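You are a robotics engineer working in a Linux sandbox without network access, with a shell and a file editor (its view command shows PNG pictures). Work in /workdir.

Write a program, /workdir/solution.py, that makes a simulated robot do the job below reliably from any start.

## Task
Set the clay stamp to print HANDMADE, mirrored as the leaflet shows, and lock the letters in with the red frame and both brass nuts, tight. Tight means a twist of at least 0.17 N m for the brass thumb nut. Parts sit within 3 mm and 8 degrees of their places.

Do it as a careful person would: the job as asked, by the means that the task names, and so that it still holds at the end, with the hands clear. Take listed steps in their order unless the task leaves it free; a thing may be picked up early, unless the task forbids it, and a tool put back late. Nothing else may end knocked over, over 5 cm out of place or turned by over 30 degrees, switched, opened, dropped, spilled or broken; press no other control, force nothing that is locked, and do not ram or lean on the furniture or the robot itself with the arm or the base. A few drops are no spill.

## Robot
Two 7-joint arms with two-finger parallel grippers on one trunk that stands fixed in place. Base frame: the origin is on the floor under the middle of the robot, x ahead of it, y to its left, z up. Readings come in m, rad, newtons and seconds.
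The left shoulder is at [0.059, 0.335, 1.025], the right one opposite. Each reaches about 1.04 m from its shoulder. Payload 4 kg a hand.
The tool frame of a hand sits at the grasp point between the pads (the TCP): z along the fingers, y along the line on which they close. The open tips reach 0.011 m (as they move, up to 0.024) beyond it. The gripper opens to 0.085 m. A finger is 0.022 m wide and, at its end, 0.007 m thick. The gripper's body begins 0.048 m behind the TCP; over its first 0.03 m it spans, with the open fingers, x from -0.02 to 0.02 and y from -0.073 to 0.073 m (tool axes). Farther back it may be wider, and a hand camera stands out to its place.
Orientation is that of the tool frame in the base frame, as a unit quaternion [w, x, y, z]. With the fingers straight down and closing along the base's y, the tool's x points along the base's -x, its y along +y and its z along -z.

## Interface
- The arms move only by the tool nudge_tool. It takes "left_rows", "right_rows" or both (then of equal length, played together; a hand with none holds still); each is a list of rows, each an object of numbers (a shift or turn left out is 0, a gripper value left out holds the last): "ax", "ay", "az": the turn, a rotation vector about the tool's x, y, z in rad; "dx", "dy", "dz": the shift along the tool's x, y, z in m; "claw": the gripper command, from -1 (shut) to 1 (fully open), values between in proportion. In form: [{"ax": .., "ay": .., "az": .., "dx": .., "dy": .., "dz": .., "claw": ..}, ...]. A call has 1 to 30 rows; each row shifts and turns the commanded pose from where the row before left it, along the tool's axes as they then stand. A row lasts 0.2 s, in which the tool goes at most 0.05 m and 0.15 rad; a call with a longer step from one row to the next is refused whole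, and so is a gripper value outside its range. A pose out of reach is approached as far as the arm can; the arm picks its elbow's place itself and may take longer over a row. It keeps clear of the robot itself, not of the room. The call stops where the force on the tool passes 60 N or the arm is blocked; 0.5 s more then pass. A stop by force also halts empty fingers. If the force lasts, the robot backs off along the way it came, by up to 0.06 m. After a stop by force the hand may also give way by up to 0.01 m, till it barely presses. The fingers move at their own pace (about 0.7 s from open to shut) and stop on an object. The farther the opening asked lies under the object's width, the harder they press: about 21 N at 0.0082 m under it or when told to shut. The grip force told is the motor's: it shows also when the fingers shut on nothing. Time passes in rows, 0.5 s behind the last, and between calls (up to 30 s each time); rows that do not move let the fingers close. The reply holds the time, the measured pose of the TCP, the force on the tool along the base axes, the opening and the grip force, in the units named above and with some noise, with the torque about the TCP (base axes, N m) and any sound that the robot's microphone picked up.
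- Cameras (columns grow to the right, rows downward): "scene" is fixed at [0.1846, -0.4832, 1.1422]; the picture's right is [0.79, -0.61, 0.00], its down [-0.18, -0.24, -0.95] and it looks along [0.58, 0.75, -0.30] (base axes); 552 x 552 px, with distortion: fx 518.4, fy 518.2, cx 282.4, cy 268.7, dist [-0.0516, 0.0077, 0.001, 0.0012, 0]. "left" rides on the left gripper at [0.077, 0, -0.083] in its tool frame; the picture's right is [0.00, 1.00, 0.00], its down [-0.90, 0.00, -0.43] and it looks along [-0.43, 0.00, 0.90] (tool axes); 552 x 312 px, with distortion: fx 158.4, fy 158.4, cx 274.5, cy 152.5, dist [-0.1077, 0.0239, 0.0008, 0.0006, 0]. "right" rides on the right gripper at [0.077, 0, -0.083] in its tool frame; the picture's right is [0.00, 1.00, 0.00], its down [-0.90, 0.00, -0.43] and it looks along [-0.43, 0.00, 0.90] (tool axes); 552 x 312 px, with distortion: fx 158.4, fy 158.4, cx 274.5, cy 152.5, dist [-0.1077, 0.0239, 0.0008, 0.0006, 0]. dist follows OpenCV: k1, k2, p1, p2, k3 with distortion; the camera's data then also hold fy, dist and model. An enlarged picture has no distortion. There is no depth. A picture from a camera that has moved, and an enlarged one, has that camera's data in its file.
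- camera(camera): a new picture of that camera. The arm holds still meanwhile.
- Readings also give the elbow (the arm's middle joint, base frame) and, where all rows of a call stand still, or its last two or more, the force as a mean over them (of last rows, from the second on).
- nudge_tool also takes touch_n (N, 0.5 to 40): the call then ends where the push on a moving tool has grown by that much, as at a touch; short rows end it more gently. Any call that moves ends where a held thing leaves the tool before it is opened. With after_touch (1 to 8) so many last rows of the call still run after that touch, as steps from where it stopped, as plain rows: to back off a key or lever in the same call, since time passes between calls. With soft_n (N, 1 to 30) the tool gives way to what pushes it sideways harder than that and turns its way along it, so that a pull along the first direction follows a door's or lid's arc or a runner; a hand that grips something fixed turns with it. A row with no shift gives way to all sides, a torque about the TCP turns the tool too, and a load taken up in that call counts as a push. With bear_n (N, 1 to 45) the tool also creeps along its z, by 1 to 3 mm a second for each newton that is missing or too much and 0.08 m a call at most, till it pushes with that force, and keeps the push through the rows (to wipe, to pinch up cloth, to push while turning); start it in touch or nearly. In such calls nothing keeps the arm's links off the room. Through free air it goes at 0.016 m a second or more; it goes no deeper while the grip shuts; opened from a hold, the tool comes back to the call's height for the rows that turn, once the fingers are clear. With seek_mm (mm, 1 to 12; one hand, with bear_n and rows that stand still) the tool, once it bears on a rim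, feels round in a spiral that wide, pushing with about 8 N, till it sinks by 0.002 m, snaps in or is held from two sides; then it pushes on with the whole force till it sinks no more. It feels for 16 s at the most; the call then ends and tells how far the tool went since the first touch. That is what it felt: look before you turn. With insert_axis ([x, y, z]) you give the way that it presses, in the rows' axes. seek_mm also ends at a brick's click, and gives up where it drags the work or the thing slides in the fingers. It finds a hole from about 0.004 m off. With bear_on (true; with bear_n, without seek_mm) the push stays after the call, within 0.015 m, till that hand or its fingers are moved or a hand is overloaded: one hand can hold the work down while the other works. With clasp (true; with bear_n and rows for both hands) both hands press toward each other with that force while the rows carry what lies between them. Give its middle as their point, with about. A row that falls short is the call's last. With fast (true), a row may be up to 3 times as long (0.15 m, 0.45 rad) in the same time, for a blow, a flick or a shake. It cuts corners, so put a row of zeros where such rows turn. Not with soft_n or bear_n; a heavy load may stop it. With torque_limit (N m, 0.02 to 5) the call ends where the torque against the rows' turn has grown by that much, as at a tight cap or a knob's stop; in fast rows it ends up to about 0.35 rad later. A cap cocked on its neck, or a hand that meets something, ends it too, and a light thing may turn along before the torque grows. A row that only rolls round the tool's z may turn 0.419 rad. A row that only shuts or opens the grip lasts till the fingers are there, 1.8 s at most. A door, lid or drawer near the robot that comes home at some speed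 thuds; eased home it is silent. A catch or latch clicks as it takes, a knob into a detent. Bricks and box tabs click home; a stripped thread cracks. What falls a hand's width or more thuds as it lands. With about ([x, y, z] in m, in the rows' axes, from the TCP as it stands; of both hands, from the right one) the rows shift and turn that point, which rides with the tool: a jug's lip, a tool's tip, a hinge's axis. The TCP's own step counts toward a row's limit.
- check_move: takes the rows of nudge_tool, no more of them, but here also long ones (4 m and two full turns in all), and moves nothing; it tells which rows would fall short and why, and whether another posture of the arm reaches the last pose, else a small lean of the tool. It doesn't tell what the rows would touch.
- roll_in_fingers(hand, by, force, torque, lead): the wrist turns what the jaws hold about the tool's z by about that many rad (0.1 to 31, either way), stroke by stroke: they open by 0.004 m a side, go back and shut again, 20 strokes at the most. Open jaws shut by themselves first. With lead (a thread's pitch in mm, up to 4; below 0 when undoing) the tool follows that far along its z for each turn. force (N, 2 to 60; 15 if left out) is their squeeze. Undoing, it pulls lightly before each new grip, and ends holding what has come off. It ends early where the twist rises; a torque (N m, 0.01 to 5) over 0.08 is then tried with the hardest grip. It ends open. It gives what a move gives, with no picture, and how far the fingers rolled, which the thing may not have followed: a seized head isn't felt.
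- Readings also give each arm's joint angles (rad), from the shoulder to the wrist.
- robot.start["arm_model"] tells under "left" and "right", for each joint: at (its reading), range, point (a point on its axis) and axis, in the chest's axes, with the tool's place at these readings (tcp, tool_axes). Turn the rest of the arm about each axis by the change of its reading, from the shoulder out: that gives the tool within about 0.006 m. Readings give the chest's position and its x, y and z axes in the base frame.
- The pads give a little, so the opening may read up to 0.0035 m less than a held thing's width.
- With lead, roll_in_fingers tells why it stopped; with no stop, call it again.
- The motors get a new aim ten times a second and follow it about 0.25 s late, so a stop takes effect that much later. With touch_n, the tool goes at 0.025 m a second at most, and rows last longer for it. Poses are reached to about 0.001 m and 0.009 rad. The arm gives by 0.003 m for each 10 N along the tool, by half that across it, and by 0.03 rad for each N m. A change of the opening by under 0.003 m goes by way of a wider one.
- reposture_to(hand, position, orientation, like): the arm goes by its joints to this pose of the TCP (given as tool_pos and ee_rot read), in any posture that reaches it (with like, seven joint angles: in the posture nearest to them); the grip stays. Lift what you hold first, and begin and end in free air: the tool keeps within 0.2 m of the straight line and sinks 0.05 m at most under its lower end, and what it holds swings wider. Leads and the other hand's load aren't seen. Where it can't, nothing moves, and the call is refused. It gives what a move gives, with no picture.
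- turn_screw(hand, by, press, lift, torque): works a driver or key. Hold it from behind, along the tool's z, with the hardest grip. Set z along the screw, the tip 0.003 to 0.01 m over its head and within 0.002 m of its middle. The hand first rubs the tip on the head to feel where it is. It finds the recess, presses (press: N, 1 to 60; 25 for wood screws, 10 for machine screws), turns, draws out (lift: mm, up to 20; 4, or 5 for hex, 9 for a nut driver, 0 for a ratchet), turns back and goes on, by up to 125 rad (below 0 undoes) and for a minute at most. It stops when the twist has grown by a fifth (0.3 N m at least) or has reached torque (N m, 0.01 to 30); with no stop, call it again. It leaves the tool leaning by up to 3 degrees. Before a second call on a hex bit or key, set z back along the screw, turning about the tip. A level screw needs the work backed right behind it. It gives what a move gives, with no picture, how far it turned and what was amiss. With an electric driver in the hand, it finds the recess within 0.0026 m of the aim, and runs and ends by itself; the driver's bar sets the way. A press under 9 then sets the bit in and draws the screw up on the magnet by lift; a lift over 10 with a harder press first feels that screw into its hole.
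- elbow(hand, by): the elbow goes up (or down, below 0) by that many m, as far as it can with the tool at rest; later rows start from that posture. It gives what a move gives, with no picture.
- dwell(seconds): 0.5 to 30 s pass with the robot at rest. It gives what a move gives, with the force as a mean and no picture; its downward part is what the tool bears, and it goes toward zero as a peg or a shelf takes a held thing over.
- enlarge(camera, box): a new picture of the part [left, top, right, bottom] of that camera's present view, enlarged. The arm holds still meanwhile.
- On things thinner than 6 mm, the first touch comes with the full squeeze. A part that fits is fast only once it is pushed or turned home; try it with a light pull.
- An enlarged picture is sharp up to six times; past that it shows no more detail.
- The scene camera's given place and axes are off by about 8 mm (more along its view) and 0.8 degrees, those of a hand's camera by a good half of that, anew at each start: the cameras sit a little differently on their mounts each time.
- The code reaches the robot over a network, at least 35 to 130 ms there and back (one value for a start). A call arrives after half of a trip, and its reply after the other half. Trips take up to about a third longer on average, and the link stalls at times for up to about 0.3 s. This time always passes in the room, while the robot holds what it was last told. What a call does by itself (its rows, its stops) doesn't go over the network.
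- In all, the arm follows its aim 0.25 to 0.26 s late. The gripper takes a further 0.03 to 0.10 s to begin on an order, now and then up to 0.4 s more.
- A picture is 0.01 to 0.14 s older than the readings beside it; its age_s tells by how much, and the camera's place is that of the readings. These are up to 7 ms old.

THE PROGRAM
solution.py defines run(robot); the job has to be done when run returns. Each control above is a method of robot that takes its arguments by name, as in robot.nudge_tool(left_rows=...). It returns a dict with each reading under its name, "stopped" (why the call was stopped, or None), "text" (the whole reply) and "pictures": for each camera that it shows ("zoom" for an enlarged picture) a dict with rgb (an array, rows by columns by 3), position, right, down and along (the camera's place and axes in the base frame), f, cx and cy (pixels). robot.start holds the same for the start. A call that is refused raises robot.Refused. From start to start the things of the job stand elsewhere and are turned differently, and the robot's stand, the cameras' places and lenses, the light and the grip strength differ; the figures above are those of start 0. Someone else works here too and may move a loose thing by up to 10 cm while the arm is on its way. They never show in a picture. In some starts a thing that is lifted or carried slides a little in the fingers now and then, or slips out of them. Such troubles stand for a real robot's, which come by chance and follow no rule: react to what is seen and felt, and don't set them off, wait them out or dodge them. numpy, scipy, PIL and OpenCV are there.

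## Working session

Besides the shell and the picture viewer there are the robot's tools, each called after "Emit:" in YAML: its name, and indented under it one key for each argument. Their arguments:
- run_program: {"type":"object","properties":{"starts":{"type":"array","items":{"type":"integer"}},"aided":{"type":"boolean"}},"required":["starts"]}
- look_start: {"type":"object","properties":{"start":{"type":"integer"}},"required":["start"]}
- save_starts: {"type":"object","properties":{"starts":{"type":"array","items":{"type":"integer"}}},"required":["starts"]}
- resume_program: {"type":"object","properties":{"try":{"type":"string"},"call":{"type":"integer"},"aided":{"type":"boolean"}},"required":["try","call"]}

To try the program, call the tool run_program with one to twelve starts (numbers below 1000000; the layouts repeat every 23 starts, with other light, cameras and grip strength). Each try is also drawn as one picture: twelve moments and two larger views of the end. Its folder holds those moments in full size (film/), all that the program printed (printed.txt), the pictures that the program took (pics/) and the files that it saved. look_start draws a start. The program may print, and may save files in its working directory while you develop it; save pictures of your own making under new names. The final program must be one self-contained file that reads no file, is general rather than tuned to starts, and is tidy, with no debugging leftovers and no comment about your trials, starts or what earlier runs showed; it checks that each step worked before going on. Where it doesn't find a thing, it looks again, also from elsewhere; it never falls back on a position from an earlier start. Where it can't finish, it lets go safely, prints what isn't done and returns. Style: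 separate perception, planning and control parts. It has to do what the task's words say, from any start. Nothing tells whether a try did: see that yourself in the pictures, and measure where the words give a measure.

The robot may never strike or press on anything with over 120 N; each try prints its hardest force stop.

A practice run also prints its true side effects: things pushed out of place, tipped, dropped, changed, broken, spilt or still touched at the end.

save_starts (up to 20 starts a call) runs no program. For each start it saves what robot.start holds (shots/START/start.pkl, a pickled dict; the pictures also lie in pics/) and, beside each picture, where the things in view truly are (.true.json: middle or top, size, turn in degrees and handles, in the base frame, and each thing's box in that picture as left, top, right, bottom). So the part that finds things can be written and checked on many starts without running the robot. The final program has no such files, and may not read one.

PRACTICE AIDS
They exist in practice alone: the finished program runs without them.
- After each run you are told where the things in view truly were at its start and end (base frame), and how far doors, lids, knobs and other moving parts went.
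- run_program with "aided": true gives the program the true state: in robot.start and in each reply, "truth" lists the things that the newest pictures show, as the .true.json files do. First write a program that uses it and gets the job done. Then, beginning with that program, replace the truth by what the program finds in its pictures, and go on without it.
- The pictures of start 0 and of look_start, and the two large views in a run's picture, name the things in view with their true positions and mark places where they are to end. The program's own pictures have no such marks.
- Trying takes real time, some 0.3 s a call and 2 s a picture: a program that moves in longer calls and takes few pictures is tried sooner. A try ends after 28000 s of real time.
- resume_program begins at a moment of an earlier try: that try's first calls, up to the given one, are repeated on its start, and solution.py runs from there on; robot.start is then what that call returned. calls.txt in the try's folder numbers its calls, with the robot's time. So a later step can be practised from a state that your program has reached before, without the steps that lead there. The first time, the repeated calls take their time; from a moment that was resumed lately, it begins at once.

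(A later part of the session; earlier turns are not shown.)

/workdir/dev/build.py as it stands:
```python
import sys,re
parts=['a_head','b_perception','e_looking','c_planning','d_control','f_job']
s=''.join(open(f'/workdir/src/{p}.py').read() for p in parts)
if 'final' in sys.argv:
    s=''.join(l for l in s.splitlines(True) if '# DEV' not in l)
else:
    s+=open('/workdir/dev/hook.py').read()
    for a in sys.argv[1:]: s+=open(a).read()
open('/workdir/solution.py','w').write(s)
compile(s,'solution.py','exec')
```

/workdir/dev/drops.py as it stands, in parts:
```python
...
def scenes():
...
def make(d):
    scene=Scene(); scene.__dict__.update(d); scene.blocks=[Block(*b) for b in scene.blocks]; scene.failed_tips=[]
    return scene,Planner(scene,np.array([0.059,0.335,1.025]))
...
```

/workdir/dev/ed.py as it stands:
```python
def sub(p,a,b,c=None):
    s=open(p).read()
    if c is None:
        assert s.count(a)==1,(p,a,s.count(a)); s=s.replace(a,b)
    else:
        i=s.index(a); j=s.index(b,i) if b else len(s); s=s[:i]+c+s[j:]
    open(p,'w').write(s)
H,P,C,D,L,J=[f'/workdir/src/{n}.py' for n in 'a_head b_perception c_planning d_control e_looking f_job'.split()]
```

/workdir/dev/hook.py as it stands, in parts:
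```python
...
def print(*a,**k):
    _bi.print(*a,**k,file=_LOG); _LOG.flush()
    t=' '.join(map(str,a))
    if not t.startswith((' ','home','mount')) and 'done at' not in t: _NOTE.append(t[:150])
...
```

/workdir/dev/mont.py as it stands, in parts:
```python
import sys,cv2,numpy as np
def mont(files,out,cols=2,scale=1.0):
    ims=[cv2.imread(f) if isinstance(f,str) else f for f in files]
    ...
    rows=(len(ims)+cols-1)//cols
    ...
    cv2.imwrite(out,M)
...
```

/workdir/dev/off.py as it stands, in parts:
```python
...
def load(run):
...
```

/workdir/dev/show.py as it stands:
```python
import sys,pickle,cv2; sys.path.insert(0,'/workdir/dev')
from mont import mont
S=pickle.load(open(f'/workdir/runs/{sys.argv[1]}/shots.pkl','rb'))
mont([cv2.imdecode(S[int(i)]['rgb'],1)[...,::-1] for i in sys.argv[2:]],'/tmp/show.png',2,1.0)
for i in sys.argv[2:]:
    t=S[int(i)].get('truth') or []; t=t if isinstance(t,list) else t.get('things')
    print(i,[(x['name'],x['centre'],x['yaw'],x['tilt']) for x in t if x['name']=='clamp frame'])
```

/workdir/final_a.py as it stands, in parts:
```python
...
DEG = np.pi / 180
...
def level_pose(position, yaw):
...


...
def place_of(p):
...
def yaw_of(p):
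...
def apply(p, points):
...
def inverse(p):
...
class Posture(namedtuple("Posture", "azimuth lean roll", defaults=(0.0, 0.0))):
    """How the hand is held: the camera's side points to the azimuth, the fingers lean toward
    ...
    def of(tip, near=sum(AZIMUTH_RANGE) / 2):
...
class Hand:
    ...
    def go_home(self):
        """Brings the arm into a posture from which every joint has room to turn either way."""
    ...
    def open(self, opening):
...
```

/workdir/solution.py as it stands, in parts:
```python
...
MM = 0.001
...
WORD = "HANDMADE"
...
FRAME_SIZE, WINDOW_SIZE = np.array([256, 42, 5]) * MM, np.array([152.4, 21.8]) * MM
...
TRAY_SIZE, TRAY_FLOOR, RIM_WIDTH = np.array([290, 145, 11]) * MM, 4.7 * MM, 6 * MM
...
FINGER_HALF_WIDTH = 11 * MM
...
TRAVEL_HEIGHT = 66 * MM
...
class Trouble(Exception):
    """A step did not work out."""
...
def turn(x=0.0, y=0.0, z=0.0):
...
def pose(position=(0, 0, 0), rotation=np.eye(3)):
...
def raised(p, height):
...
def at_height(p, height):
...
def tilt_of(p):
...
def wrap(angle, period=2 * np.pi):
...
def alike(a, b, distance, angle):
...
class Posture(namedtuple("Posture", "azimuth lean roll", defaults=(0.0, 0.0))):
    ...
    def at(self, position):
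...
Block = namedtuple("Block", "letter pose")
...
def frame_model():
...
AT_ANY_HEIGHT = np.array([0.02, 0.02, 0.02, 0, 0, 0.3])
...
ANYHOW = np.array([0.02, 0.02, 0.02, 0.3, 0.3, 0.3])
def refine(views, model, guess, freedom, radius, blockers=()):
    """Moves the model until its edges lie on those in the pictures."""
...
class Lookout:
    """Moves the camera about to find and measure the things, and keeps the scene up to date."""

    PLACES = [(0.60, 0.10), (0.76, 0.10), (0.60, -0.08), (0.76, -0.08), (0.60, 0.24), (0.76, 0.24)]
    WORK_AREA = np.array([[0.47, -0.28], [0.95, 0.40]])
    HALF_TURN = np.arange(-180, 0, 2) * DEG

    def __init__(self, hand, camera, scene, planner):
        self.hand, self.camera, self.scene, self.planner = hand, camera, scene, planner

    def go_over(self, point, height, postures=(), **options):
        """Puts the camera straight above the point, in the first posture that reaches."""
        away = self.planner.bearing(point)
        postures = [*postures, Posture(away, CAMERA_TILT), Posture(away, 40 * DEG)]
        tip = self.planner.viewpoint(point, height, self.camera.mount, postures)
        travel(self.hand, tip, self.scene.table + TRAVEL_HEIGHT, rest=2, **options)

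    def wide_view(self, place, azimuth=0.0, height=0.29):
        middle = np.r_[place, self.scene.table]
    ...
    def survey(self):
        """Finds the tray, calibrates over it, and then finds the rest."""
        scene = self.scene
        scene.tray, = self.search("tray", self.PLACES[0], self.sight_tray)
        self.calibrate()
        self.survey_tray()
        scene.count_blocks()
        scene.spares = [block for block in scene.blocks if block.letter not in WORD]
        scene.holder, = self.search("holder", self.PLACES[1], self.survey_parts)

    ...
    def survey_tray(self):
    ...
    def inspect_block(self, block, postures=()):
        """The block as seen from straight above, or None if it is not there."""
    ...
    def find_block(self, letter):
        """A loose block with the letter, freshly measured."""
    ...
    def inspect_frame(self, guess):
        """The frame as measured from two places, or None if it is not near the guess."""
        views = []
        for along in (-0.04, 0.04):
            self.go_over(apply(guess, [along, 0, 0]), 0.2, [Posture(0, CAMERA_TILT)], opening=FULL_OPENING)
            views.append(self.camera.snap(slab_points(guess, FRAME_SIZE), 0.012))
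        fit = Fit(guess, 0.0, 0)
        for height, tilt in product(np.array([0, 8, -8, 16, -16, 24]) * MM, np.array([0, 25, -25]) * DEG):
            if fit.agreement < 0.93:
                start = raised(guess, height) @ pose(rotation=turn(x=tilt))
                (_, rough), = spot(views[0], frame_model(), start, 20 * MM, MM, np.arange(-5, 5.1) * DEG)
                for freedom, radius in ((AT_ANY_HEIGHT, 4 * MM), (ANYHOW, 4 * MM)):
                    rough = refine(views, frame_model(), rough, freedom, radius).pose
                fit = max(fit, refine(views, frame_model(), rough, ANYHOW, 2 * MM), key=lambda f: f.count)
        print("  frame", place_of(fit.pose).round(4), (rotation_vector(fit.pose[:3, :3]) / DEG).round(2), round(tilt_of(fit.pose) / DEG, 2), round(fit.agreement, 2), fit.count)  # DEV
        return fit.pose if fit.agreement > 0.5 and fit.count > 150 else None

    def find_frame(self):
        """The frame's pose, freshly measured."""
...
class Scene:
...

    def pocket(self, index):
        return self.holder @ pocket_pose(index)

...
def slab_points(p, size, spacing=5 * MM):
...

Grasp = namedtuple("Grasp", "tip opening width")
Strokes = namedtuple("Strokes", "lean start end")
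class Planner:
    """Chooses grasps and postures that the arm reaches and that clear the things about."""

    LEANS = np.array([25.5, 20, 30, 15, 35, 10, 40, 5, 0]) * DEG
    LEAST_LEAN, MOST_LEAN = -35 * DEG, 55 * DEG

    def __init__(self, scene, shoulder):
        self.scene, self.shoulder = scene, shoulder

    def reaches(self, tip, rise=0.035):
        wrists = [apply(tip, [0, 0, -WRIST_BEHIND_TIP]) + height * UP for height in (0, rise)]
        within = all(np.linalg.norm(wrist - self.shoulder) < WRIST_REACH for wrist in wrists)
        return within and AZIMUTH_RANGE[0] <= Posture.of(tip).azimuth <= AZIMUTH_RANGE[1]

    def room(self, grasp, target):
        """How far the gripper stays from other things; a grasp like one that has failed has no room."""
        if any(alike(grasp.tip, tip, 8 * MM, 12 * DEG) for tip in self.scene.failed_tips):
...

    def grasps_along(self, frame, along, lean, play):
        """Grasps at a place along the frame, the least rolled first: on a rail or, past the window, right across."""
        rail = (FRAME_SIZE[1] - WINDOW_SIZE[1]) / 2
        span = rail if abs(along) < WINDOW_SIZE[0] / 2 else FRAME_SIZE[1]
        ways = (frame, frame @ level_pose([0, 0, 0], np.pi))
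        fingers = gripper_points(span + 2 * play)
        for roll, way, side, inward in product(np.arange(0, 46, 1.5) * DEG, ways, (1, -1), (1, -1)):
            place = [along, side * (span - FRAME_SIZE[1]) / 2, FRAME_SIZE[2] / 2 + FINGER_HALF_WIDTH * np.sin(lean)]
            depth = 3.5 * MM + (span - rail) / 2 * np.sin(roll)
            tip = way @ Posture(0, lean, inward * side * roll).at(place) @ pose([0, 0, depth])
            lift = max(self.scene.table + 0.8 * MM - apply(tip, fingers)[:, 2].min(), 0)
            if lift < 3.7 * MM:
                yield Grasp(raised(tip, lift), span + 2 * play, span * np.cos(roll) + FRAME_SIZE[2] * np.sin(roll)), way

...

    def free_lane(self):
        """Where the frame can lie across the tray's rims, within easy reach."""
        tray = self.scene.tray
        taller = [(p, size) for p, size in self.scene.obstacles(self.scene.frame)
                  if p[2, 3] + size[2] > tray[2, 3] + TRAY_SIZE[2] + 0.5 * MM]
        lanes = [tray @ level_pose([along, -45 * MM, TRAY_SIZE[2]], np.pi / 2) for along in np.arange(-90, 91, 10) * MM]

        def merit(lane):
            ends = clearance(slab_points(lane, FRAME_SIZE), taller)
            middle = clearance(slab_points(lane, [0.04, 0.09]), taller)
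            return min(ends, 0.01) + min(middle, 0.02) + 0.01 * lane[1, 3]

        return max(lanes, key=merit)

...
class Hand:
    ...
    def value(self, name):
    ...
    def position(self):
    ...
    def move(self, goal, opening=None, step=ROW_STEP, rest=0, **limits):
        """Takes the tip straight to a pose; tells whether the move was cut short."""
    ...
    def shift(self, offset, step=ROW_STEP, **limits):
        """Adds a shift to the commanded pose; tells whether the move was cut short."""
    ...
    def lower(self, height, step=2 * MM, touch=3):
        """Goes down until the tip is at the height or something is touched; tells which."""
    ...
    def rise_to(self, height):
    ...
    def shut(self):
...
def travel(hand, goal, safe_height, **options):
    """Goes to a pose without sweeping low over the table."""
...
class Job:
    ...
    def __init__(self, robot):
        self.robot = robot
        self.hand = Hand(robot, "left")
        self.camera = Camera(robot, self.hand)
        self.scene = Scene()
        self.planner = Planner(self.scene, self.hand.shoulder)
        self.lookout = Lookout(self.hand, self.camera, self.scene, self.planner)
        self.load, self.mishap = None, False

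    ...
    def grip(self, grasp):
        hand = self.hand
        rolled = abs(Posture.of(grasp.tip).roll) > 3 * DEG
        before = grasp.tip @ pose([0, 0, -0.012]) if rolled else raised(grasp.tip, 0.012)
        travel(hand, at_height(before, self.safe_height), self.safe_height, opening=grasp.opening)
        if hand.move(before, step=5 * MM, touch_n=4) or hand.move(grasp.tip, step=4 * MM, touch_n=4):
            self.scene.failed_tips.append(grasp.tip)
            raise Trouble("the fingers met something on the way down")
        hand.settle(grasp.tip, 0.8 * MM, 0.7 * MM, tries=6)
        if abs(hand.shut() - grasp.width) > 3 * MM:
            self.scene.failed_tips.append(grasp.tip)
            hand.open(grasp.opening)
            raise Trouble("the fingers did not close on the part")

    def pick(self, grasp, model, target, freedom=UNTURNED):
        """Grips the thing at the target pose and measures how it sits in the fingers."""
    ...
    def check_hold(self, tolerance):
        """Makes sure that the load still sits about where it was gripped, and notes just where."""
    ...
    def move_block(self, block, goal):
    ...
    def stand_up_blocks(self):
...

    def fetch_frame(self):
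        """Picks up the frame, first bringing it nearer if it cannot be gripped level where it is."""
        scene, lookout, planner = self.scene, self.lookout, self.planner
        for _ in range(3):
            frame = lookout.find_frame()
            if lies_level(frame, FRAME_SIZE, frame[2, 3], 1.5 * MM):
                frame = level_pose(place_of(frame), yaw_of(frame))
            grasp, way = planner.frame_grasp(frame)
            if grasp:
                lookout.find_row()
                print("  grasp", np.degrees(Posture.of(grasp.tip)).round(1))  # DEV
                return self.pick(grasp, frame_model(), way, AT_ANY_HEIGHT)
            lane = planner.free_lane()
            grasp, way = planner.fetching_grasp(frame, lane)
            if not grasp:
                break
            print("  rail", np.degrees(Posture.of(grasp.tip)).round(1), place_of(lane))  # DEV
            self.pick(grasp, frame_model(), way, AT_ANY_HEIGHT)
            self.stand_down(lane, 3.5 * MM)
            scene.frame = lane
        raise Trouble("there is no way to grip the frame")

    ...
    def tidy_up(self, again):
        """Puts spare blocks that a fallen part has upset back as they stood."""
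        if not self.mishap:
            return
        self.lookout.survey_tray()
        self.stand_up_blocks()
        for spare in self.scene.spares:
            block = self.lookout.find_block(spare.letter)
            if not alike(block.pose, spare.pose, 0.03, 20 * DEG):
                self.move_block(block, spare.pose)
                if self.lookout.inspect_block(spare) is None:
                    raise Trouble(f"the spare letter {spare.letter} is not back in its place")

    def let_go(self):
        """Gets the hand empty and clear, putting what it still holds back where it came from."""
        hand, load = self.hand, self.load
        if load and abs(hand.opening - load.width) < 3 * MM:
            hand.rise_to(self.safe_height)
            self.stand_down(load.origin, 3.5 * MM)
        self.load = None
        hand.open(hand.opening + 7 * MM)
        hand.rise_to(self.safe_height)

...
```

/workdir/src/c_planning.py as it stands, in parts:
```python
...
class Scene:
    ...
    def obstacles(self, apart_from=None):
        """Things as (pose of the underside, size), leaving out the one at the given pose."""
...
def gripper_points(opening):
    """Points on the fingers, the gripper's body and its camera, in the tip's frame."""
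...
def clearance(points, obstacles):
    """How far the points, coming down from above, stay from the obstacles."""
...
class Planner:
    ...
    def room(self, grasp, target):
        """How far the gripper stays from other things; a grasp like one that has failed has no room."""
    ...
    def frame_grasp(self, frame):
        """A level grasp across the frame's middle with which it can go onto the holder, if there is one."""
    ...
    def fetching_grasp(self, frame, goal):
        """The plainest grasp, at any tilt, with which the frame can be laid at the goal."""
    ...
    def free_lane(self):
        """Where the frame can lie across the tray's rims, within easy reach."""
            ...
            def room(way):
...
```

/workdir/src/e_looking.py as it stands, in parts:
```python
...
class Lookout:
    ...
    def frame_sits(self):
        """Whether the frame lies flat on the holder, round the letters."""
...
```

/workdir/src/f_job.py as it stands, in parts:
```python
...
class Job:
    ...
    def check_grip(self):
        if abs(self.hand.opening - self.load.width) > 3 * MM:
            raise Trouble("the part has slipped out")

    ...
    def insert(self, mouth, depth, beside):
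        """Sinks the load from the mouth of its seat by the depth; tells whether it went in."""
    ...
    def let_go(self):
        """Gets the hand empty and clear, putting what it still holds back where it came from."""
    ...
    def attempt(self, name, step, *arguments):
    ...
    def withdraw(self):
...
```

View /tmp/show.png

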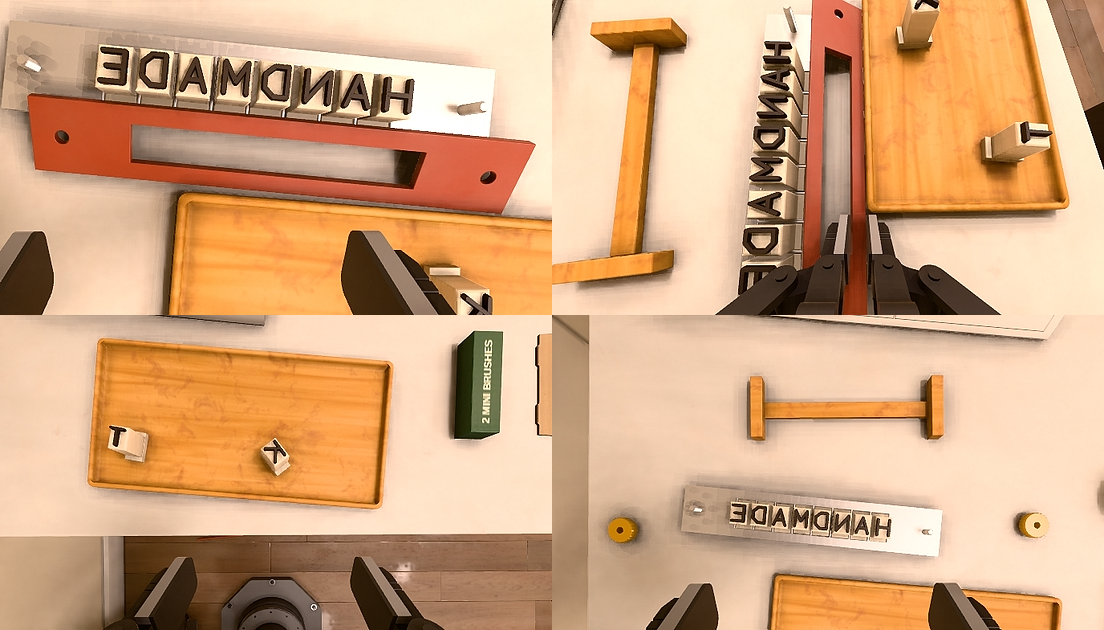

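```bash
cd /workdir && python3 dev/build.py final && cat > /tmp/t2.py <<'EOF'
import sys,pickle,time; sys.path.insert(0,'/workdir/dev')
from drops import *
for n,d in scenes():
    scene,planner=make(d); frame=level_pose(place_of(scene.frame),yaw_of(scene.frame))
    g,way=planner.frame_grasp(frame); k='level'
    if not g: g,way=planner.fetching_grasp(frame,planner.free_lane()); k='rail'
    print(n,k,place_of(frame)[:2],np.degrees(Posture.of(g.tip)).round(),(1e3*place_of(inverse(frame)@g.tip)).round(),round(1e3*g.opening,1),round(1e3*planner.room(g,frame),1))
S=pickle.load(open('/workdir/runs/042_start101/states.pkl','rb'))
d,*_=pickle.loads(S[-1][2]); ft=d['failed_tips']; scene,planner=make(d)
print(place_of(scene.tray),yaw_of(scene.tray)/DEG,place_of(scene.holder),yaw_of(scene.holder)/DEG)
for t in ft:
    pts=apply(t,gripper_points(.0201)); ob=scene.obstacles(scene.frame)
    c=[(round(1e3*clearance(pts,[o]),1),place_of(o[0]).round(3),o[1]) for o in ob]
    print(place_of(t),np.degrees(Posture.of(t)).round(),sorted(c,key=lambda c:c[0])[:3])
EOF
python3 /tmp/t2.py; awk '$2>975 && $2<1045' runs/042_start101/calls.txt | head -50 | tr '\n' ';' | cut -c1-1500
```

```text
032_start32 rail [0.855 0.105] [-82.   0.  18.] [ -0. -15.  -1.] 20.1 7.7
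031_start2 rail [0.819 0.046] [-84.  -0.  16.] [  0. -15.  -1.] 20.1 8.2
031_start4 rail [0.848 0.042] [-106.    0.   20.] [ -0. -15.  -1.] 20.1 7.3
027_start0 rail [0.854 0.154] [-85.  -0.  15.] [ -0. -15.  -1.] 20.1 8.6
030_start1 rail [0.869 0.088] [-94.  -0.  21.] [ -0. -15.  -1.] 20.1 6.9
032_start33 rail [0.857 0.138] [-104.    0.   15.] [  0. -15.  -1.] 20.1 8.6
032_start37 rail [0.85 0.14] [-109.   -0.   15.] [ -0. -15.  -1.] 20.1 8.6
032_start38 rail [0.837 0.143] [-97.  -0.  12.] [  0. -15.  -1.] 20.1 9.4
032_start40 rail [0.834 0.052] [-84.  -0.  18.] [  0. -15.  -1.] 20.1 7.7
032_start41 rail [0.845 0.111] [-93.   0.  15.] [  0. -15.  -1.] 20.1 8.6
030_start21 rail [0.848 0.033] [-85.   0.  22.] [ -0. -15.  -1.] 20.1 6.6
030_start22 rail [0.861 0.106] [-75.  -0.  21.] [ -0. -15.  -1.] 20.1 6.9
027_start3 rail [0.845 0.104] [-82.   0.  16.] [  0. -15.  -1.] 20.1 8.2
027_start5 rail [0.832 0.082] [-89.  -0.  15.] [  0. -15.  -1.] 20.1 8.6
030_start6 rail [0.836 0.028] [-98.   0.  18.] [  0. -15.  -1.] 20.1 7.7
030_start7 rail [0.866 0.156] [-88.  -0.  17.] [  0. -15.  -1.] 20.1 8.2
030_start8 rail [0.838 0.202] [-91.   0.  10.] [ -0. -15.  -1.] 20.1 9.9
032_start34 rail [0.858 0.082] [-90.  -0.  20.] [  0. -15.  -1.] 20.1 7.3
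032_start35 rail [0.825 0.111] [-96.  -0.  12.] [  0. -15.  -1.] 20.1 9.4
032_start36 rail [0.837 0.053] [-91.   0.  18.] [  0. -15.  -1.] 20.1 7.7
032_start39 rail [0.833 0.192] [-96.   0.   9.] [  0. -15.  -1.] 20.1 10.3
032_start42 rail [0.864 0.112] [-58.   0.  32.] [  0. -14.  -0.] 20.1 4.3
032_start43 rail [0.852 0.08 ] [-82.  -0.  20.] [  0. -15.  -1.] 20.1 7.3
[0.599 0.109 0.74 ] -87.76130323893135 [0.751 0.113 0.74 ] -81.53734184795896
[ 0.713 -0.02   0.744] [-84.  20.   0.] [(np.float64(0.8), array([0., 0., 0.]), array([4.  , 4.  , 0.74])), (np.float64(10.8), array([0.751, 0.113, 0.74 ]), array([0.256, 0.046, 0.013])), (np.float64(13.5), array([0.669, 0.111, 0.74 ]), array([0.29 , 0.006, 0.011]))]
[ 0.713 -0.021  0.748] [-84.  35.   2.] [(np.float64(1.2), array([0., 0., 0.]), array([4.  , 4.  , 0.74])), (np.float64(8.4), array([0.76 , 0.047, 0.748]), array([0.016, 0.02 , 0.03 ])), (np.float64(10.4), array([0.751, 0.113, 0.74 ]), array([0.256, 0.046, 0.013]))]
[0.719 0.102 0.749] [-84.   0.  27.] [(np.float64(0.7), array([0.751, 0.113, 0.74 ]), array([0.256, 0.046, 0.013])), (np.float64(0.8), array([0., 0., 0.]), array([4.  , 4.  , 0.74])), (np.float64(4.8), array([0.749, 0.122, 0.748]), array([0.016, 0.028, 0.005]))]
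680 979.1 s nudge_tool;681 979.2 s enlarge;682 982.0 s nudge_tool;683 982.1 s enlarge;684 983.7 s nudge_tool;685 983.9 s enlarge;686 989.7 s nudge_tool;687 991.1 s nudge_tool;688 992.7 s nudge_tool;689 995.4 s nudge_tool;690 997.0 s nudge_tool;691 998.0 s nudge_tool;692 999.6 s nudge_tool;693 1001.1 s nudge_tool;694 1004.4 s nudge_tool;695 1006.5 s reposture_to;696 1008.0 s nudge_tool;697 1009.4 s nudge_tool;698 1011.5 s nudge_tool;699 1011.6 s enlarge;700 1013.2 s nudge_tool;701 1013.4 s enlarge;702 1019.7 s nudge_tool;703 1019.9 s enlarge;704 1022.8 s nudge_tool;705 1022.9 s enlarge;706 1024.6 s nudge_tool;707 1024.7 s enlarge;708 1031.3 s nudge_tool;709 1032.7 s nudge_tool;710 1034.1 s nudge_tool;711 1036.5 s nudge_tool;712 1038.3 s nudge_tool;713 1039.1 s nudge_tool;714 1040.7 s nudge_tool;715 1042.9 s nudge_tool;
```

```bash
cd /workdir && python3 - <<'EOF'
exec(open('dev/ed.py').read())
sub(C,"    def grasps_along(self, frame, along, lean, play):","    def free_lane(self):",'''    def grasps_along(self, frame, along, lean, rolls, play):
        """Grasps at a place along the frame, the squarest and deepest first: on one rail or, past the
        window, right across. Where the table is in the way, they start above it and creep down."""
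        rail = (FRAME_SIZE[1] - WINDOW_SIZE[1]) / 2
        span = rail if abs(along) < WINDOW_SIZE[0] / 2 else FRAME_SIZE[1]
        options, ways = [], (frame, frame @ level_pose([0, 0, 0], np.pi))
        for roll, way, side, inward in product(rolls, ways, (1, -1), (1, -1)):
            place = [along, side * (span - FRAME_SIZE[1]) / 2, FRAME_SIZE[2] / 2 + FINGER_HALF_WIDTH * np.sin(lean)]
            width, slant, _ = turn(z=roll) @ [span, -FRAME_SIZE[2], 0]
            depth = 3.5 * MM + max(slant, 0) / 2
            tip = way @ Posture(0, lean, inward * side * roll).at(place) @ pose([0, 0, depth])
            fingers = apply(tip, gripper_points(span + 2 * play))
            creep = max(self.scene.table + 2 * MM - fingers[:, 2].min(), 0)
            other_rail = (way @ pose([0, -place[1], 0]), np.array([WINDOW_SIZE[0], rail, FRAME_SIZE[2]]))
            if creep < 5 * MM and (span > rail or clearance(fingers, [other_rail]) > 0):
                grasp = Grasp(raised(tip, creep), span + 2 * play, width, creep)
                options.append((roll + 10 * DEG * max(creep / MM - 2.5, 0), grasp, way))
        return [option[1:] for option in sorted(options, key=lambda option: option[0])]

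    def fetching_grasp(self, frame, goal):
        """The plainest grasp, at any tilt, with which the frame can be laid at the goal."""
        ranges = (np.arange(0, 46, 1.5) * DEG, np.arange(47, 62, 2) * DEG)
        for rolls, (along, lean), play in product(ranges, self.FRAME_HOLDS, (5 * MM, 2.5 * MM)):
            for grasp, way in self.grasps_along(frame, along * MM, lean * DEG, rolls, play):
                reached = self.reaches(grasp.tip) and self.reaches(goal @ inverse(way) @ grasp.tip)
                if reached and self.room(grasp, frame) > play / 3:
                    return grasp, way
        return None, frame

''')
sub(C,'Grasp = namedtuple("Grasp", "tip opening width")','Grasp = namedtuple("Grasp", "tip opening width creep", defaults=(0.0,))')
sub(C,'''    LEAST_LEAN, MOST_LEAN = -35 * DEG, 55 * DEG
''','''    LEAST_LEAN, MOST_LEAN = -35 * DEG, 55 * DEG
    # Where to take the frame, best first: mm from its middle, and the lean in degrees.
    FRAME_HOLDS = [(0, 0), (35, 0), (-35, 0), (0, 20), (0, 35), (60, 0), (-60, 0), (35, 20), (-35, 20),
                   (94, 0), (-94, 0), (120, 0), (-120, 0), (60, 20), (-60, 20), (120, 20), (-120, 20)]
''')
sub(C,'''    def pocket(self, index):
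''','''    def could_hold(self, frame):
        """Whether the frame could be lying at such a pose."""
        lowest = slab_points(frame, FRAME_SIZE)[:, 2].min() - self.table
        return tilt_of(frame) < 70 * DEG and -4 * MM < lowest < 45 * MM

    def pocket(self, index):
''')
sub(L,'''                fit = max(fit, refine(views, frame_model(), rough, ANYHOW, 2 * MM), key=lambda f: f.count)
''','''                fine = refine(views, frame_model(), rough, ANYHOW, 2 * MM)
                if fine.count > fit.count and self.scene.could_hold(fine.pose):
                    fit = fine
''')
sub(L,'''        travel(self.hand, tip, self.scene.table + TRAVEL_HEIGHT, rest=2, **options)

    def wide_view''','''        tip = at_height(tip, max(tip[2, 3], self.scene.table + self.LOWEST_TIP))
        travel(self.hand, tip, self.scene.table + TRAVEL_HEIGHT, rest=2, **options)

    def wide_view''')
sub(L,'''    HALF_TURN = np.arange(-180, 0, 2) * DEG
''','''    HALF_TURN = np.arange(-180, 0, 2) * DEG
    LOWEST_TIP = 50 * MM
''')
sub(J,'''        if abs(hand.shut() - grasp.width) > 3 * MM:
''','''        if grasp.creep:
            hand.lower(grasp.tip[2, 3] - grasp.creep, step=MM, touch=2)
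            print("  creep", round(1e3 * grasp.creep, 1), round(1e3 * (grasp.tip[2, 3] - hand.position[2]), 1), hand.value("ft_force"), bool(hand.reading["stopped"]))  # DEV
        if abs(hand.shut() - grasp.width) > 3 * MM:
''')
sub(J,'''            print("  rail", np.degrees(Posture.of(grasp.tip)).round(1), place_of(lane))  # DEV
            self.pick(grasp, frame_model(), way, AT_ANY_HEIGHT)
''','''            print("  rail", np.degrees(Posture.of(grasp.tip)).round(1), (1e3 * place_of(inverse(frame) @ grasp.tip)).round(), round(1e3 * grasp.opening), round(1e3 * grasp.width, 1), place_of(lane))  # DEV
            self.pick(grasp, frame_model(), way, AT_ANY_HEIGHT)
            self.hand.rise_to(self.safe_height)
            self.check_hold(6 * MM)
''')
EOF
python3 dev/build.py final; awk 'length>120' solution.py; python3 /tmp/t2.py 2>&1 | head -23 | awk '{print}' | cut -c1-100 | head -8; cat > /tmp/t1.py <<'EOF'
import sys,pickle,time; sys.path.insert(0,'/workdir/dev')
from drops import *
for run,p in (('041_start103',None),('042_start101',None),('042_start105',None),('042_start106',([0.7108,0.0824,0.7492],[23.71,-24.8,-90.7]))):
    S=pickle.load(open(f'/workdir/runs/{run}/states.pkl','rb'))
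    d,*_=pickle.loads(S[-1][2]); scene,planner=make(d)
    if p: scene.frame=pose(p[0],turn(*np.radians(p[1])))
    frame=scene.frame; goal=planner.free_lane(); t=time.time()
    g,way=planner.fetching_grasp(frame,goal)
    print(run,round(time.time()-t,1),g and (g[1:],np.degrees(Posture.of(g.tip)),place_of(inverse(frame)@g.tip),planner.room(g,frame)))
EOF
python3 /tmp/t1.py; time OMP_NUM_THREADS=1 python3 dev/drops.py 200 par
```

```text
032_start32 rail [0.855 0.105] [-82.   0.  18.] [ -0. -15.  -1.] 20.1 7.7
031_start2 rail [0.819 0.046] [-84.  -0.  16.] [  0. -15.  -1.] 20.1 8.2
031_start4 rail [0.848 0.042] [-106.    0.   20.] [ -0. -15.  -1.] 20.1 7.3
027_start0 rail [0.854 0.154] [-85.  -0.  15.] [ -0. -15.  -1.] 20.1 8.6
030_start1 rail [0.869 0.088] [-94.  -0.  21.] [ -0. -15.  -1.] 20.1 6.9
032_start33 rail [0.857 0.138] [-104.    0.   15.] [  0. -15.  -1.] 20.1 8.6
032_start37 rail [0.85 0.14] [-109.   -0.   15.] [ -0. -15.  -1.] 20.1 8.6
032_start38 rail [0.837 0.143] [-97.  -0.  12.] [  0. -15.  -1.] 20.1 9.4
041_start103 3.9 ((np.float64(0.0201), np.float64(0.011221002055348242), np.float64(0.003972050529953197)), array([83.443, -0.052, -8.406]), array([-0.06 , -0.015,  0.003]), np.float64(0.0019306220018990375))
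042_start101 3.2 ((np.float64(0.047), np.float64(0.042), np.float64(0.0036073277462770337)), array([-84.305,  19.747,   0.096]), array([0.121, 0.   , 0.007]), np.float64(0.0015972938874187145))
042_start105 2.0 None
042_start106 0.3 ((np.float64(0.0201), np.float64(0.011268666855975069), np.float64(0.003461742224443509)), array([-93.13 ,  -0.149,   5.226]), array([-0.   , -0.016,  0.002]), np.float64(0.0020000000000000018))
23 layouts
Counter({'rail0/10': 131, 'level': 19, 'rail0/0': 13, 'none': 8, 'rail60/10': 6, 'rail30/10': 5, 'rail120/20': 5, 'rail40/10': 3, 'rail110/10': 3, 'rail60/0': 2, 'rail120/10': 1, 'rail40/0': 1, 'rail30/0': 1, 'rail130/20': 1, 'rail90/20': 1}) 2.876178503036499
032_start39 133 0 0.21 [ 20.  21.  26.  -3.   3. -48. 761.]
032_start40 109 0 0.21 [ 10.  21.  26.  -1.   1. -49. 753.]
030_start7 168 0 0.21 [ 11.  21.  26.   2.  -2. -49. 756.]
031_start2 140 0 0.22 [ 11.  22.  25.  -3.   3. -49. 745.]
031_start4 4 0 0.22 [ -0.  22.  25.  -2.   2. -49. 762.]
030_start22 114 0 0.22 [  5.  22.  24.  -1.   1. -49. 761.]
032_start40 16 0 0.24 [-10.  24.  22.   2.  -3. -49. 758.]
031_start2 49 0 0.3 [  3.  30.  22.  -2.   3. -49. 754.]
real	0m52.634s
user	1m43.736s
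sys	0m0.323s
```

```bash
cd /workdir && python3 - <<'EOF'
exec(open('dev/ed.py').read())
sub(C,'''    def grasps_along(self, frame, along, lean, rolls, play):
        """Grasps at a place along the frame, the squarest and deepest first: on one rail or, past the
        window, right across. Where the table is in the way, they start above it and creep down."""
''','''    def grasps_along(self, frame, along, lean, play, bold):
        """Grasps at a place along the frame, the squarest and deepest first: on one rail or, past the
        window, right across. Where the table is in the way, they start above it and creep down;
        bold ones always do, and they may roll further."""
''')
sub(C,"in product(rolls, ways, (1, -1), (1, -1)):","in product(np.arange(0, 62 if bold else 46, 1.5) * DEG, ways, (1, -1), (1, -1)):")
sub(C,"fingers[:, 2].min(), 0)\n            other_rail","fingers[:, 2].min(), 4 * MM if bold else 0)\n            other_rail")
sub(C,'''        ranges = (np.arange(0, 46, 1.5) * DEG, np.arange(47, 62, 2) * DEG)
        for rolls, (along, lean), play in product(ranges, self.FRAME_HOLDS, (5 * MM, 2.5 * MM)):
            for grasp, way in self.grasps_along(frame, along * MM, lean * DEG, rolls, play):
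''','''        for bold, (along, lean), play in product((False, True), self.FRAME_HOLDS, (5 * MM, 2.5 * MM)):
            for grasp, way in self.grasps_along(frame, along * MM, lean * DEG, play, bold):
''')
EOF
python3 dev/build.py final; awk 'length>120' solution.py; python3 /tmp/t1.py;  time OMP_NUM_THREADS=1 python3 dev/drops.py 200 par
```

```text
041_start103 4.2 ((np.float64(0.0201), np.float64(0.011221002055348242), np.float64(0.003972050529953197)), array([83.443, -0.052, -8.406]), array([-0.06 , -0.015,  0.003]), np.float64(0.0019306220018990375))
042_start101 3.3 ((np.float64(0.047), np.float64(0.042), np.float64(0.0036073277462770337)), array([-84.305,  19.747,   0.096]), array([0.121, 0.   , 0.007]), np.float64(0.0015972938874187145))
042_start105 0.9 ((np.float64(0.0201), np.float64(0.009981716020028718), 0.004), array([-93.586,  -0.696,   2.273]), array([-0.   , -0.014,  0.001]), np.float64(0.0025971065957423878))
042_start106 0.3 ((np.float64(0.0201), np.float64(0.011268666855975069), np.float64(0.003461742224443509)), array([-93.13 ,  -0.149,   5.226]), array([-0.   , -0.016,  0.002]), np.float64(0.0020000000000000018))
23 layouts
Counter({'rail0/10': 134, 'level': 19, 'rail0/0': 15, 'rail60/10': 5, 'rail120/20': 5, 'rail30/10': 5, 'none': 3, 'rail40/10': 3, 'rail110/10': 3, 'rail60/0': 3, 'rail120/10': 1, 'rail30/0': 1, 'rail40/0': 1, 'rail130/20': 1, 'rail90/20': 1}) 3.9834022521972656
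032_start40 109 0 0.21 [ 10.  21.  26.  -1.   1. -49. 753.]
031_start4 4 0 0.22 [ -0.  22.  25.  -2.   2. -49. 762.]
030_start22 114 0 0.22 [  5.  22.  24.  -1.   1. -49. 761.]
real	0m52.635s
user	1m43.560s
sys	0m0.247s
```

```bash
cd /workdir && cat > dev/refit.py <<'EOF'
job.let_go(); hand.go_home(); lookout.frame_sits(); job.mishap=True; Job.ATTEMPTS=4
ok=job.attempt('frame',job.fit_frame); print('OK' if ok else 'FAILED'); job.attempt('tidy',job.tidy_up); job.withdraw()
EOF
python3 dev/res.py 042_start106 recover2 dev/refit.py
```

```text
call 523 of 608 ('recover2', 686.5)
```

Emit:
resume_program:
  try: "042_start106"
  call: 523

```text
start 106: the program ran to its end; ended at 905 s after 148 calls; force stops 0; side effects: none; picture: runs/043_start106/film.png
truly, at the start (base frame, m): type holder middle [0.74, 0.081, 0.755], turned -93.0 degrees; letter h block middle [0.563, 0.147, 0.76], turned -84.0 degrees; letter a block middle [0.561, 0.197, 0.76], turned -91.0 degrees; letter n block middle [0.619, 0.25, 0.76], turned -85.0 degrees; letter d block middle [0.568, 0.048, 0.76], turned 97.0 degrees; letter m block middle [0.626, 0.1, 0.76], turned -89.0 degrees; letter a block middle [0.628, 0.05, 0.76], turned -82.0 degrees; letter d block middle [0.621, 0.2, 0.76], turned 90.0 degrees; letter e block middle [0.566, 0.097, 0.76], turned -90.0 degrees; clamp frame middle [0.85, 0.139, 0.756], turned -109.0 degrees; brass thumb nut middle [0.757, 0.294, 0.746], turned -94.0 degrees; brass thumb nut middle [0.665, -0.096, 0.746], turned -124.0 degrees; letter t block middle [0.559, 0.247, 0.76], turned -92.0 degrees; letter k block middle [0.623, 0.15, 0.76], turned -83.0 degrees; type tray middle [0.593, 0.149, 0.745], turned -87.0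 degrees; brush carton middle [0.64, -0.218, 0.749], turned -2.0 degrees
truly, at the end (base frame, m): type holder middle [0.74, 0.081, 0.755], turned -93.0 degrees; letter h block middle [0.736, 0.015, 0.763], turned -93.0 degrees; letter a block middle [0.741, 0.11, 0.763], turned -93.0 degrees; letter n block middle [0.738, 0.053, 0.763], turned -93.0 degrees; letter d block middle [0.739, 0.072, 0.763], turned -93.0 degrees; letter m block middle [0.74, 0.091, 0.763], turned -93.0 degrees; letter a block middle [0.737, 0.034, 0.763], turned -93.0 degrees; letter d block middle [0.742, 0.129, 0.763], turned -93.0 degrees; letter e block middle [0.743, 0.147, 0.763], turned -93.0 degrees; clamp frame middle [0.739, 0.082, 0.756], turned 87.0 degrees; brass thumb nut middle [0.757, 0.294, 0.746], turned -94.0 degrees; brass thumb nut middle [0.665, -0.096, 0.746], turned -124.0 degrees; letter k block middle [0.623, 0.15, 0.76], turned -83.0 degrees; letter t block middle [0.559, 0.247, 0.76], turned -92.0 degrees; type tray middle [0.593, 0.149, 0.745], turned -87.0 degrees; frame rest middle [0.85, 0.139, 0.747], turned -109.0 degrees
frame: the fingers did not close on the part | OK elbow 0.4699
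```

```bash
cd /workdir && grep -v '^   \[' runs/043_start106/log.txt | cut -c1-200; python3 dev/res.py 042_start101 recover4 dev/refit.py
```

```text
home [ 0.12   0.082 -0.026  1.682  0.005  1.374  1.424] 696.4 None
  frame [0.7368 0.0807 0.7669] [ 31.85 -33.23 -88.81] 41.29 0.33 203
  frame [0.7108 0.0825 0.7491] [ 23.72 -24.77 -90.71] 30.71 0.9 568
  rail [-93.1  -0.2   5.2] [ -0. -16.   2.] 20 11.3 [0.54988029 0.10670744 0.75054891]
  creep 3.6 -2.6 [-4.   0.4  0.6] True
frame: the fingers did not close on the part
home [ 0.122  0.084 -0.023  1.681  0.003  1.375  1.421] 746.2 None
  frame [0.7364 0.0806 0.7695] [ 37.22 -39.33 -86.86] 48.68 0.33 200
  frame [0.7121 0.0818 0.7495] [ 24.51 -25.8  -90.55] 31.87 0.9 582
  rail [86.8  0.1 -4.9] [ -0. -16.   2.] 15 11.3 [0.54988029 0.10670744 0.75054891]
  creep 3.2 0.3 [-0.5 -0.2 -0.5] True
  slide [ 0.31  0.48 -0.95] -2.9 0.94 0.0112
  slide [ 0.04 -0.41 -0.16] 3.6 0.93 0.0112
  frame [0.5503 0.1037 0.7506] [0.36 0.69 2.94] 0.78 1.0 534
  row 0.8 0.93 231 [-0.   -0.42  0.  ] -0.2
  grasp [2.9 4.3 0.4]
  slide [-0.79  0.09  0.42] -0.8 0.99 0.0419
  slide [ 0.05 -0.02 -0.77] -0.0 0.98 0.0419
  hover [-1.4 -0.5 27.3 -1.9 -2.7  6.2]
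  press {}  None 0.7685 [-1.   1.1  3.5]
  press {'seek_mm': 1.5}  it sank and bears again, or is held from two  [-0.0016, -0.0007, -0.0158] 0.7528 [ 0.1 -0.3  0.1]
  felt 0.2
  frame [0.7389 0.0819 0.7524] [ -0.17  -0.05 -93.09] 0.16 0.79 501
frame: done at 874 s
OK
   tuck [0.2994 0.4579 1.3457] [0.2878 0.3907 1.3717] 891.5 None
   tuck [0.3341 0.4699 1.3082] [0.3399 0.3983 1.3297] 895.1 None
tidy: done at 900 s
call 669 of 751 ('recover4', 953.7)
```

```bash
cd /workdir && python3 - <<'EOF'
exec(open('dev/ed.py').read())
sub(C,"clearance(fingers, [other_rail]) > 0):","clearance(fingers, [other_rail]) > play / 3):")
EOF
python3 dev/build.py final; python3 /tmp/t1.py; python3 dev/res.py 042_start101 recover4 dev/refit.py
```

```text
041_start103 3.9 ((np.float64(0.0201), np.float64(0.011221002055348242), np.float64(0.003972050529953197)), array([83.443, -0.052, -8.406]), array([-0.06 , -0.015,  0.003]), np.float64(0.0019306220018990375))
042_start101 3.5 ((np.float64(0.047), np.float64(0.042), np.float64(0.0036073277462770337)), array([-84.305,  19.747,   0.096]), array([0.121, 0.   , 0.007]), np.float64(0.0015972938874187145))
042_start105 0.9 ((np.float64(0.0201), np.float64(0.009981716020028718), 0.004), array([-93.586,  -0.696,   2.273]), array([-0.   , -0.014,  0.001]), np.float64(0.0025971065957423878))
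042_start106 0.3 ((np.float64(0.0201), np.float64(0.011268666855975069), np.float64(0.003461742224443509)), array([-93.13 ,  -0.149,   5.226]), array([-0.   , -0.016,  0.002]), np.float64(0.0020000000000000018))
call 669 of 751 ('recover4', 953.7)
```

Emit:
resume_program:
  try: "042_start101"
  call: 669

```text
start 101: the program ran to its end; ended at 1133 s after 90 calls; force stops 0; side effects: none; picture: runs/044_start101/film.png
truly, at the start (base frame, m): type holder middle [0.751, 0.113, 0.755], turned -82.0 degrees; letter h block middle [0.57, 0.107, 0.76], turned -85.0 degrees; letter a block middle [0.568, 0.157, 0.76], turned -92.0 degrees; letter n block middle [0.626, 0.209, 0.76], turned -86.0 degrees; letter d block middle [0.574, 0.007, 0.76], turned 96.0 degrees; letter m block middle [0.632, 0.059, 0.76], turned -90.0 degrees; letter a block middle [0.634, 0.009, 0.76], turned -83.0 degrees; letter d block middle [0.628, 0.159, 0.76], turned 89.0 degrees; letter e block middle [0.572, 0.057, 0.76], turned -91.0 degrees; clamp frame middle [0.854, 0.105, 0.756], turned -82.0 degrees; brass thumb nut middle [0.65, 0.291, 0.746], turned -103.0 degrees; brass thumb nut middle [0.72, -0.122, 0.746], turned -68.0 degrees; letter t block middle [0.567, 0.207, 0.76], turned -93.0 degrees; brush carton middle [0.64, -0.218, 0.749], turned -2.0 degrees; letter k block middle [0.63, 0.109, 0.76], turned -84.0 degrees; type tray middle [0.6, 0.108, 0.745], turned -88.0 degrees
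truly, at the end (base frame, m): type holder middle [0.751, 0.113, 0.755], turned -82.0 degrees; letter h block middle [0.761, 0.047, 0.763], turned -81.0 degrees; letter a block middle [0.747, 0.141, 0.763], turned -82.0 degrees; letter n block middle [0.755, 0.084, 0.763], turned -82.0 degrees; letter d block middle [0.753, 0.104, 0.763], turned -81.0 degrees; letter m block middle [0.75, 0.122, 0.763], turned -81.0 degrees; letter a block middle [0.758, 0.066, 0.763], turned -81.0 degrees; letter d block middle [0.744, 0.16, 0.763], turned -82.0 degrees; letter e block middle [0.741, 0.179, 0.763], turned -81.0 degrees; clamp frame middle [0.702, 0.101, 0.742], turned -84.0 degrees; brass thumb nut middle [0.65, 0.291, 0.746], turned -103.0 degrees; brass thumb nut middle [0.72, -0.122, 0.746], turned -68.0 degrees; letter k block middle [0.629, 0.109, 0.76], turned -84.0 degrees; letter t block middle [0.566, 0.207, 0.76], turned -93.0 degrees; type tray middle [0.6, 0.108, 0.745], turned -88.0 degrees; frame rest middle [0.864, 0.106, 0.747], turned -89.0 degrees
frame: the fingers met something on the way down | frame: there is no way to grip the frame | frame: there is no way to grip the frame | frame: there is no way to grip the frame | FAILED elbow 0.4893
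```

```bash
cd /workdir; cat runs/044_start101/log.txt | cut -c1-200 | head -20; python3 dev/show.py 044_start101 2 3; tail -n +670 runs/044_start101/calls.txt | head -24 | tr '\n' ';'
```

```text
home [ 0.127  0.084 -0.012  1.681  0.     1.377  1.429] 965.6 None
   [0 inspect_frame 970.6]
   [1 inspect_frame 972.2]
  frame [0.7315 0.1044 0.7774] [ 43.4  -41.27 -76.15] 55.11 0.32 163
   [2 wide_view 979.1]
   [3 inspect_frame 982.0]
   [4 inspect_frame 983.8]
  frame [0.701  0.1006 0.7394] [  0.09   0.32 -84.31] 0.3 0.98 637
  rail [-84.3  20.    0. ] [121.   0.   6.] 47 42.0 [0.55646947 0.0570365  0.75088631]
frame: the fingers met something on the way down
home [ 0.028  0.089 -0.129  1.676  0.014  1.377  1.412] 1007.4 None
   [5 inspect_frame 1013.1]
   [6 inspect_frame 1014.8]
  frame [0.7306 0.1011 0.7647] [ 40.04 -38.12 -77.37] 50.8 0.31 169
   [7 wide_view 1021.6]
   [8 inspect_frame 1024.4]
   [9 inspect_frame 1026.2]
  frame [0.7011 0.1007 0.7394] [  0.17   0.41 -84.3 ] 0.4 0.98 636
frame: there is no way to grip the frame
home [ 0.202  0.08   0.066  1.688 -0.003  1.372  1.435] 1046.5 None
2 []
3 []
670 953.9 s camera;671 955.0 s nudge_tool;672 955.8 s nudge_tool;673 958.8 s nudge_tool;674 965.6 s reposture_to;675 967.1 s nudge_tool;676 968.6 s nudge_tool;677 970.6 s nudge_tool;678 970.8 s enlarge;679 972.2 s nudge_tool;680 972.3 s enlarge;681 979.1 s nudge_tool;682 979.2 s enlarge;683 982.0 s nudge_tool;684 982.1 s enlarge;685 983.8 s nudge_tool;686 983.9 s enlarge;687 989.5 s nudge_tool;688 991.7 s nudge_tool;689 993.2 s nudge_tool;690 995.8 s nudge_tool;691 997.7 s nudge_tool;692 998.8 s nudge_tool;693 1000.5 s nudge_tool;
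```

View /tmp/show.png

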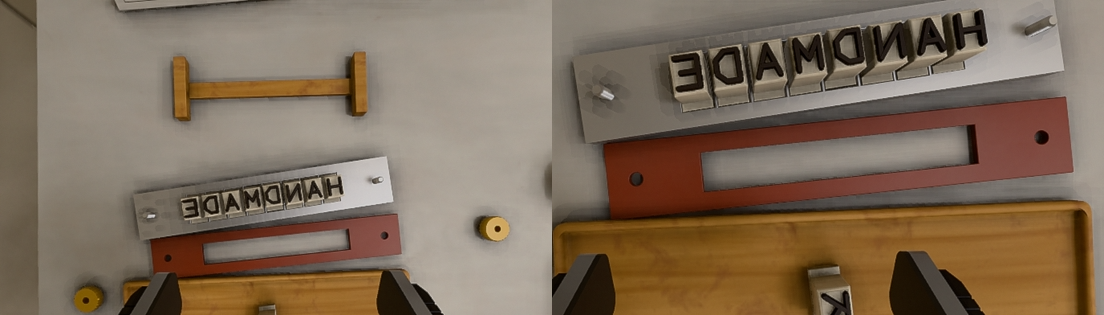

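```bash
cd /workdir && for d in runs/0{25,27,28,29,30,31,32,39,42}_*; do f=$d/log.txt; [ -f $f ] || f=$d/printed.txt; n=$(grep -E "left the tool|slipped out|slid in" $f | sed -E 's/a move was cut short \(stopped in row ([0-9]+).*/out r\1/; s/the part has //' | tr '\n' ';'); [ -n "$n" ] && echo "$(basename $d): $n"; done; ls -d runs/0{25,27,28,29,30,31,32,39,42}_* | wc -l
```

```text
027_start17: frame: out r4;
027_start3: left nut: out r2;
030_start6: right nut: slipped out;
031_start16: frame: slid in the fingers;
039_start48: frame: out r1;
039_start50: frame: out r5;frame: out r4;
042_start100: recover0: out r3;recover3: slid in the fingers;
042_start105: frame: out r4;frame: out r4;
80
```

```bash
cd /workdir && cp -r src src_ctx9a && python3 - <<'EOF'
exec(open('dev/ed.py').read())
sub(C,'''    def could_hold(self, frame):
        """Whether the frame could be lying at such a pose."""
        lowest = slab_points(frame, FRAME_SIZE)[:, 2].min() - self.table
        return tilt_of(frame) < 70 * DEG and -4 * MM < lowest < 45 * MM
''','''    def height_of(self, frame):
        return slab_points(frame, FRAME_SIZE)[:, 2].min() - self.table

    def could_hold(self, frame):
        """Whether the frame could be lying at such a pose."""
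        return tilt_of(frame) < 70 * DEG and -4 * MM < self.height_of(frame) < 45 * MM

    def pinches(self, frame):
        """Whether the frame lies on the table so close along the tray that no finger fits between them."""
        beside = inverse(self.tray) @ frame
        gap = beside[1, 3] - (TRAY_SIZE[1] + FRAME_SIZE[1]) / 2
        return self.height_of(frame) < 3 * MM and abs(gap) < 13 * MM and abs(wrap(yaw_of(beside), np.pi)) < 10 * DEG
''')
sub(C,'''    def free_lane(self):
''','''    def tray_hook(self):
        """A pose for the shut fingers inside the tray's near rim, clear of the blocks."""
        inside = [RIM_WIDTH + 13 * MM - TRAY_SIZE[1] / 2, TRAY_FLOOR + 2.5 * MM]
        hooks = [self.scene.tray @ Posture(0).at([along * MM, *inside]) for along in (0, 25, -25, 50, -50)]
        return max(hooks, key=lambda hook: min(self.room(Grasp(hook, 0.0, 0.0), None), 2 * MM))

    def free_lane(self):
''')
sub(J,'''    def fetch_frame(self):
''','''    def draw_tray(self):
        """Pulls the tray by its rim a little way from the holder."""
        hand, hook = self.hand, self.planner.tray_hook()
        nearer = -self.scene.tray[:3, 1]
        travel(hand, at_height(hook, self.safe_height), self.safe_height, opening=0.0)
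        if hand.move(hook, step=5 * MM, touch_n=4):
            raise Trouble("the fingers met something on the way down")
        self.tray_drawn = True
        hand.shift(25 * MM * nearer, step=3 * MM, touch_n=10)
        hand.shift(-4 * MM * nearer)
        hand.rise_to(self.safe_height)
        self.lookout.survey_tray()

    def fetch_frame(self):
''')
sub(J,'''            frame = lookout.find_frame()
            if lies_level''','''            frame = lookout.find_frame()
            if scene.pinches(frame) and not self.tray_drawn:
                print("  draw tray", place_of(scene.tray))  # DEV
                self.draw_tray()
                frame = lookout.find_frame()
            if lies_level''')
sub(J,"self.load, self.mishap = None, False","self.load, self.mishap, self.tray_drawn = None, False, False")
sub(L,"scene.spares = [block for block in scene.blocks if block.letter not in WORD]","scene.spares = [Block(b.letter, inverse(scene.tray) @ b.pose) for b in scene.blocks if b.letter not in WORD]")
sub(J,'''        """Puts spare blocks that a fallen part has upset back as they stood."""''',"    def let_go(self):",'''        """Puts spare blocks that a fallen part has upset back as they stood on the tray."""
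        if not self.mishap:
            return
        self.lookout.survey_tray()
        self.stand_up_blocks()
        for letter, on_tray in self.scene.spares:
            block, place = self.lookout.find_block(letter), self.scene.tray @ on_tray
            if not alike(block.pose, place, 0.02, 20 * DEG):
                self.move_block(block, place)
                if self.lookout.inspect_block(Block(letter, place)) is None:
                    raise Trouble(f"the spare letter {letter} is not back in its place")

''')
s=open('dev/refit.py').read()
open('dev/refit.py','w').write("scene.spares=[Block(b.letter,inverse(scene.tray)@b.pose) if b.pose[2,3]>.5 else b for b in scene.spares]\n"+s)
EOF
python3 dev/build.py final; awk 'length>120' solution.py; python3 dev/res.py 042_start101 recover4 dev/refit.py
```

```text
call 669 of 751 ('recover4', 953.7)
```

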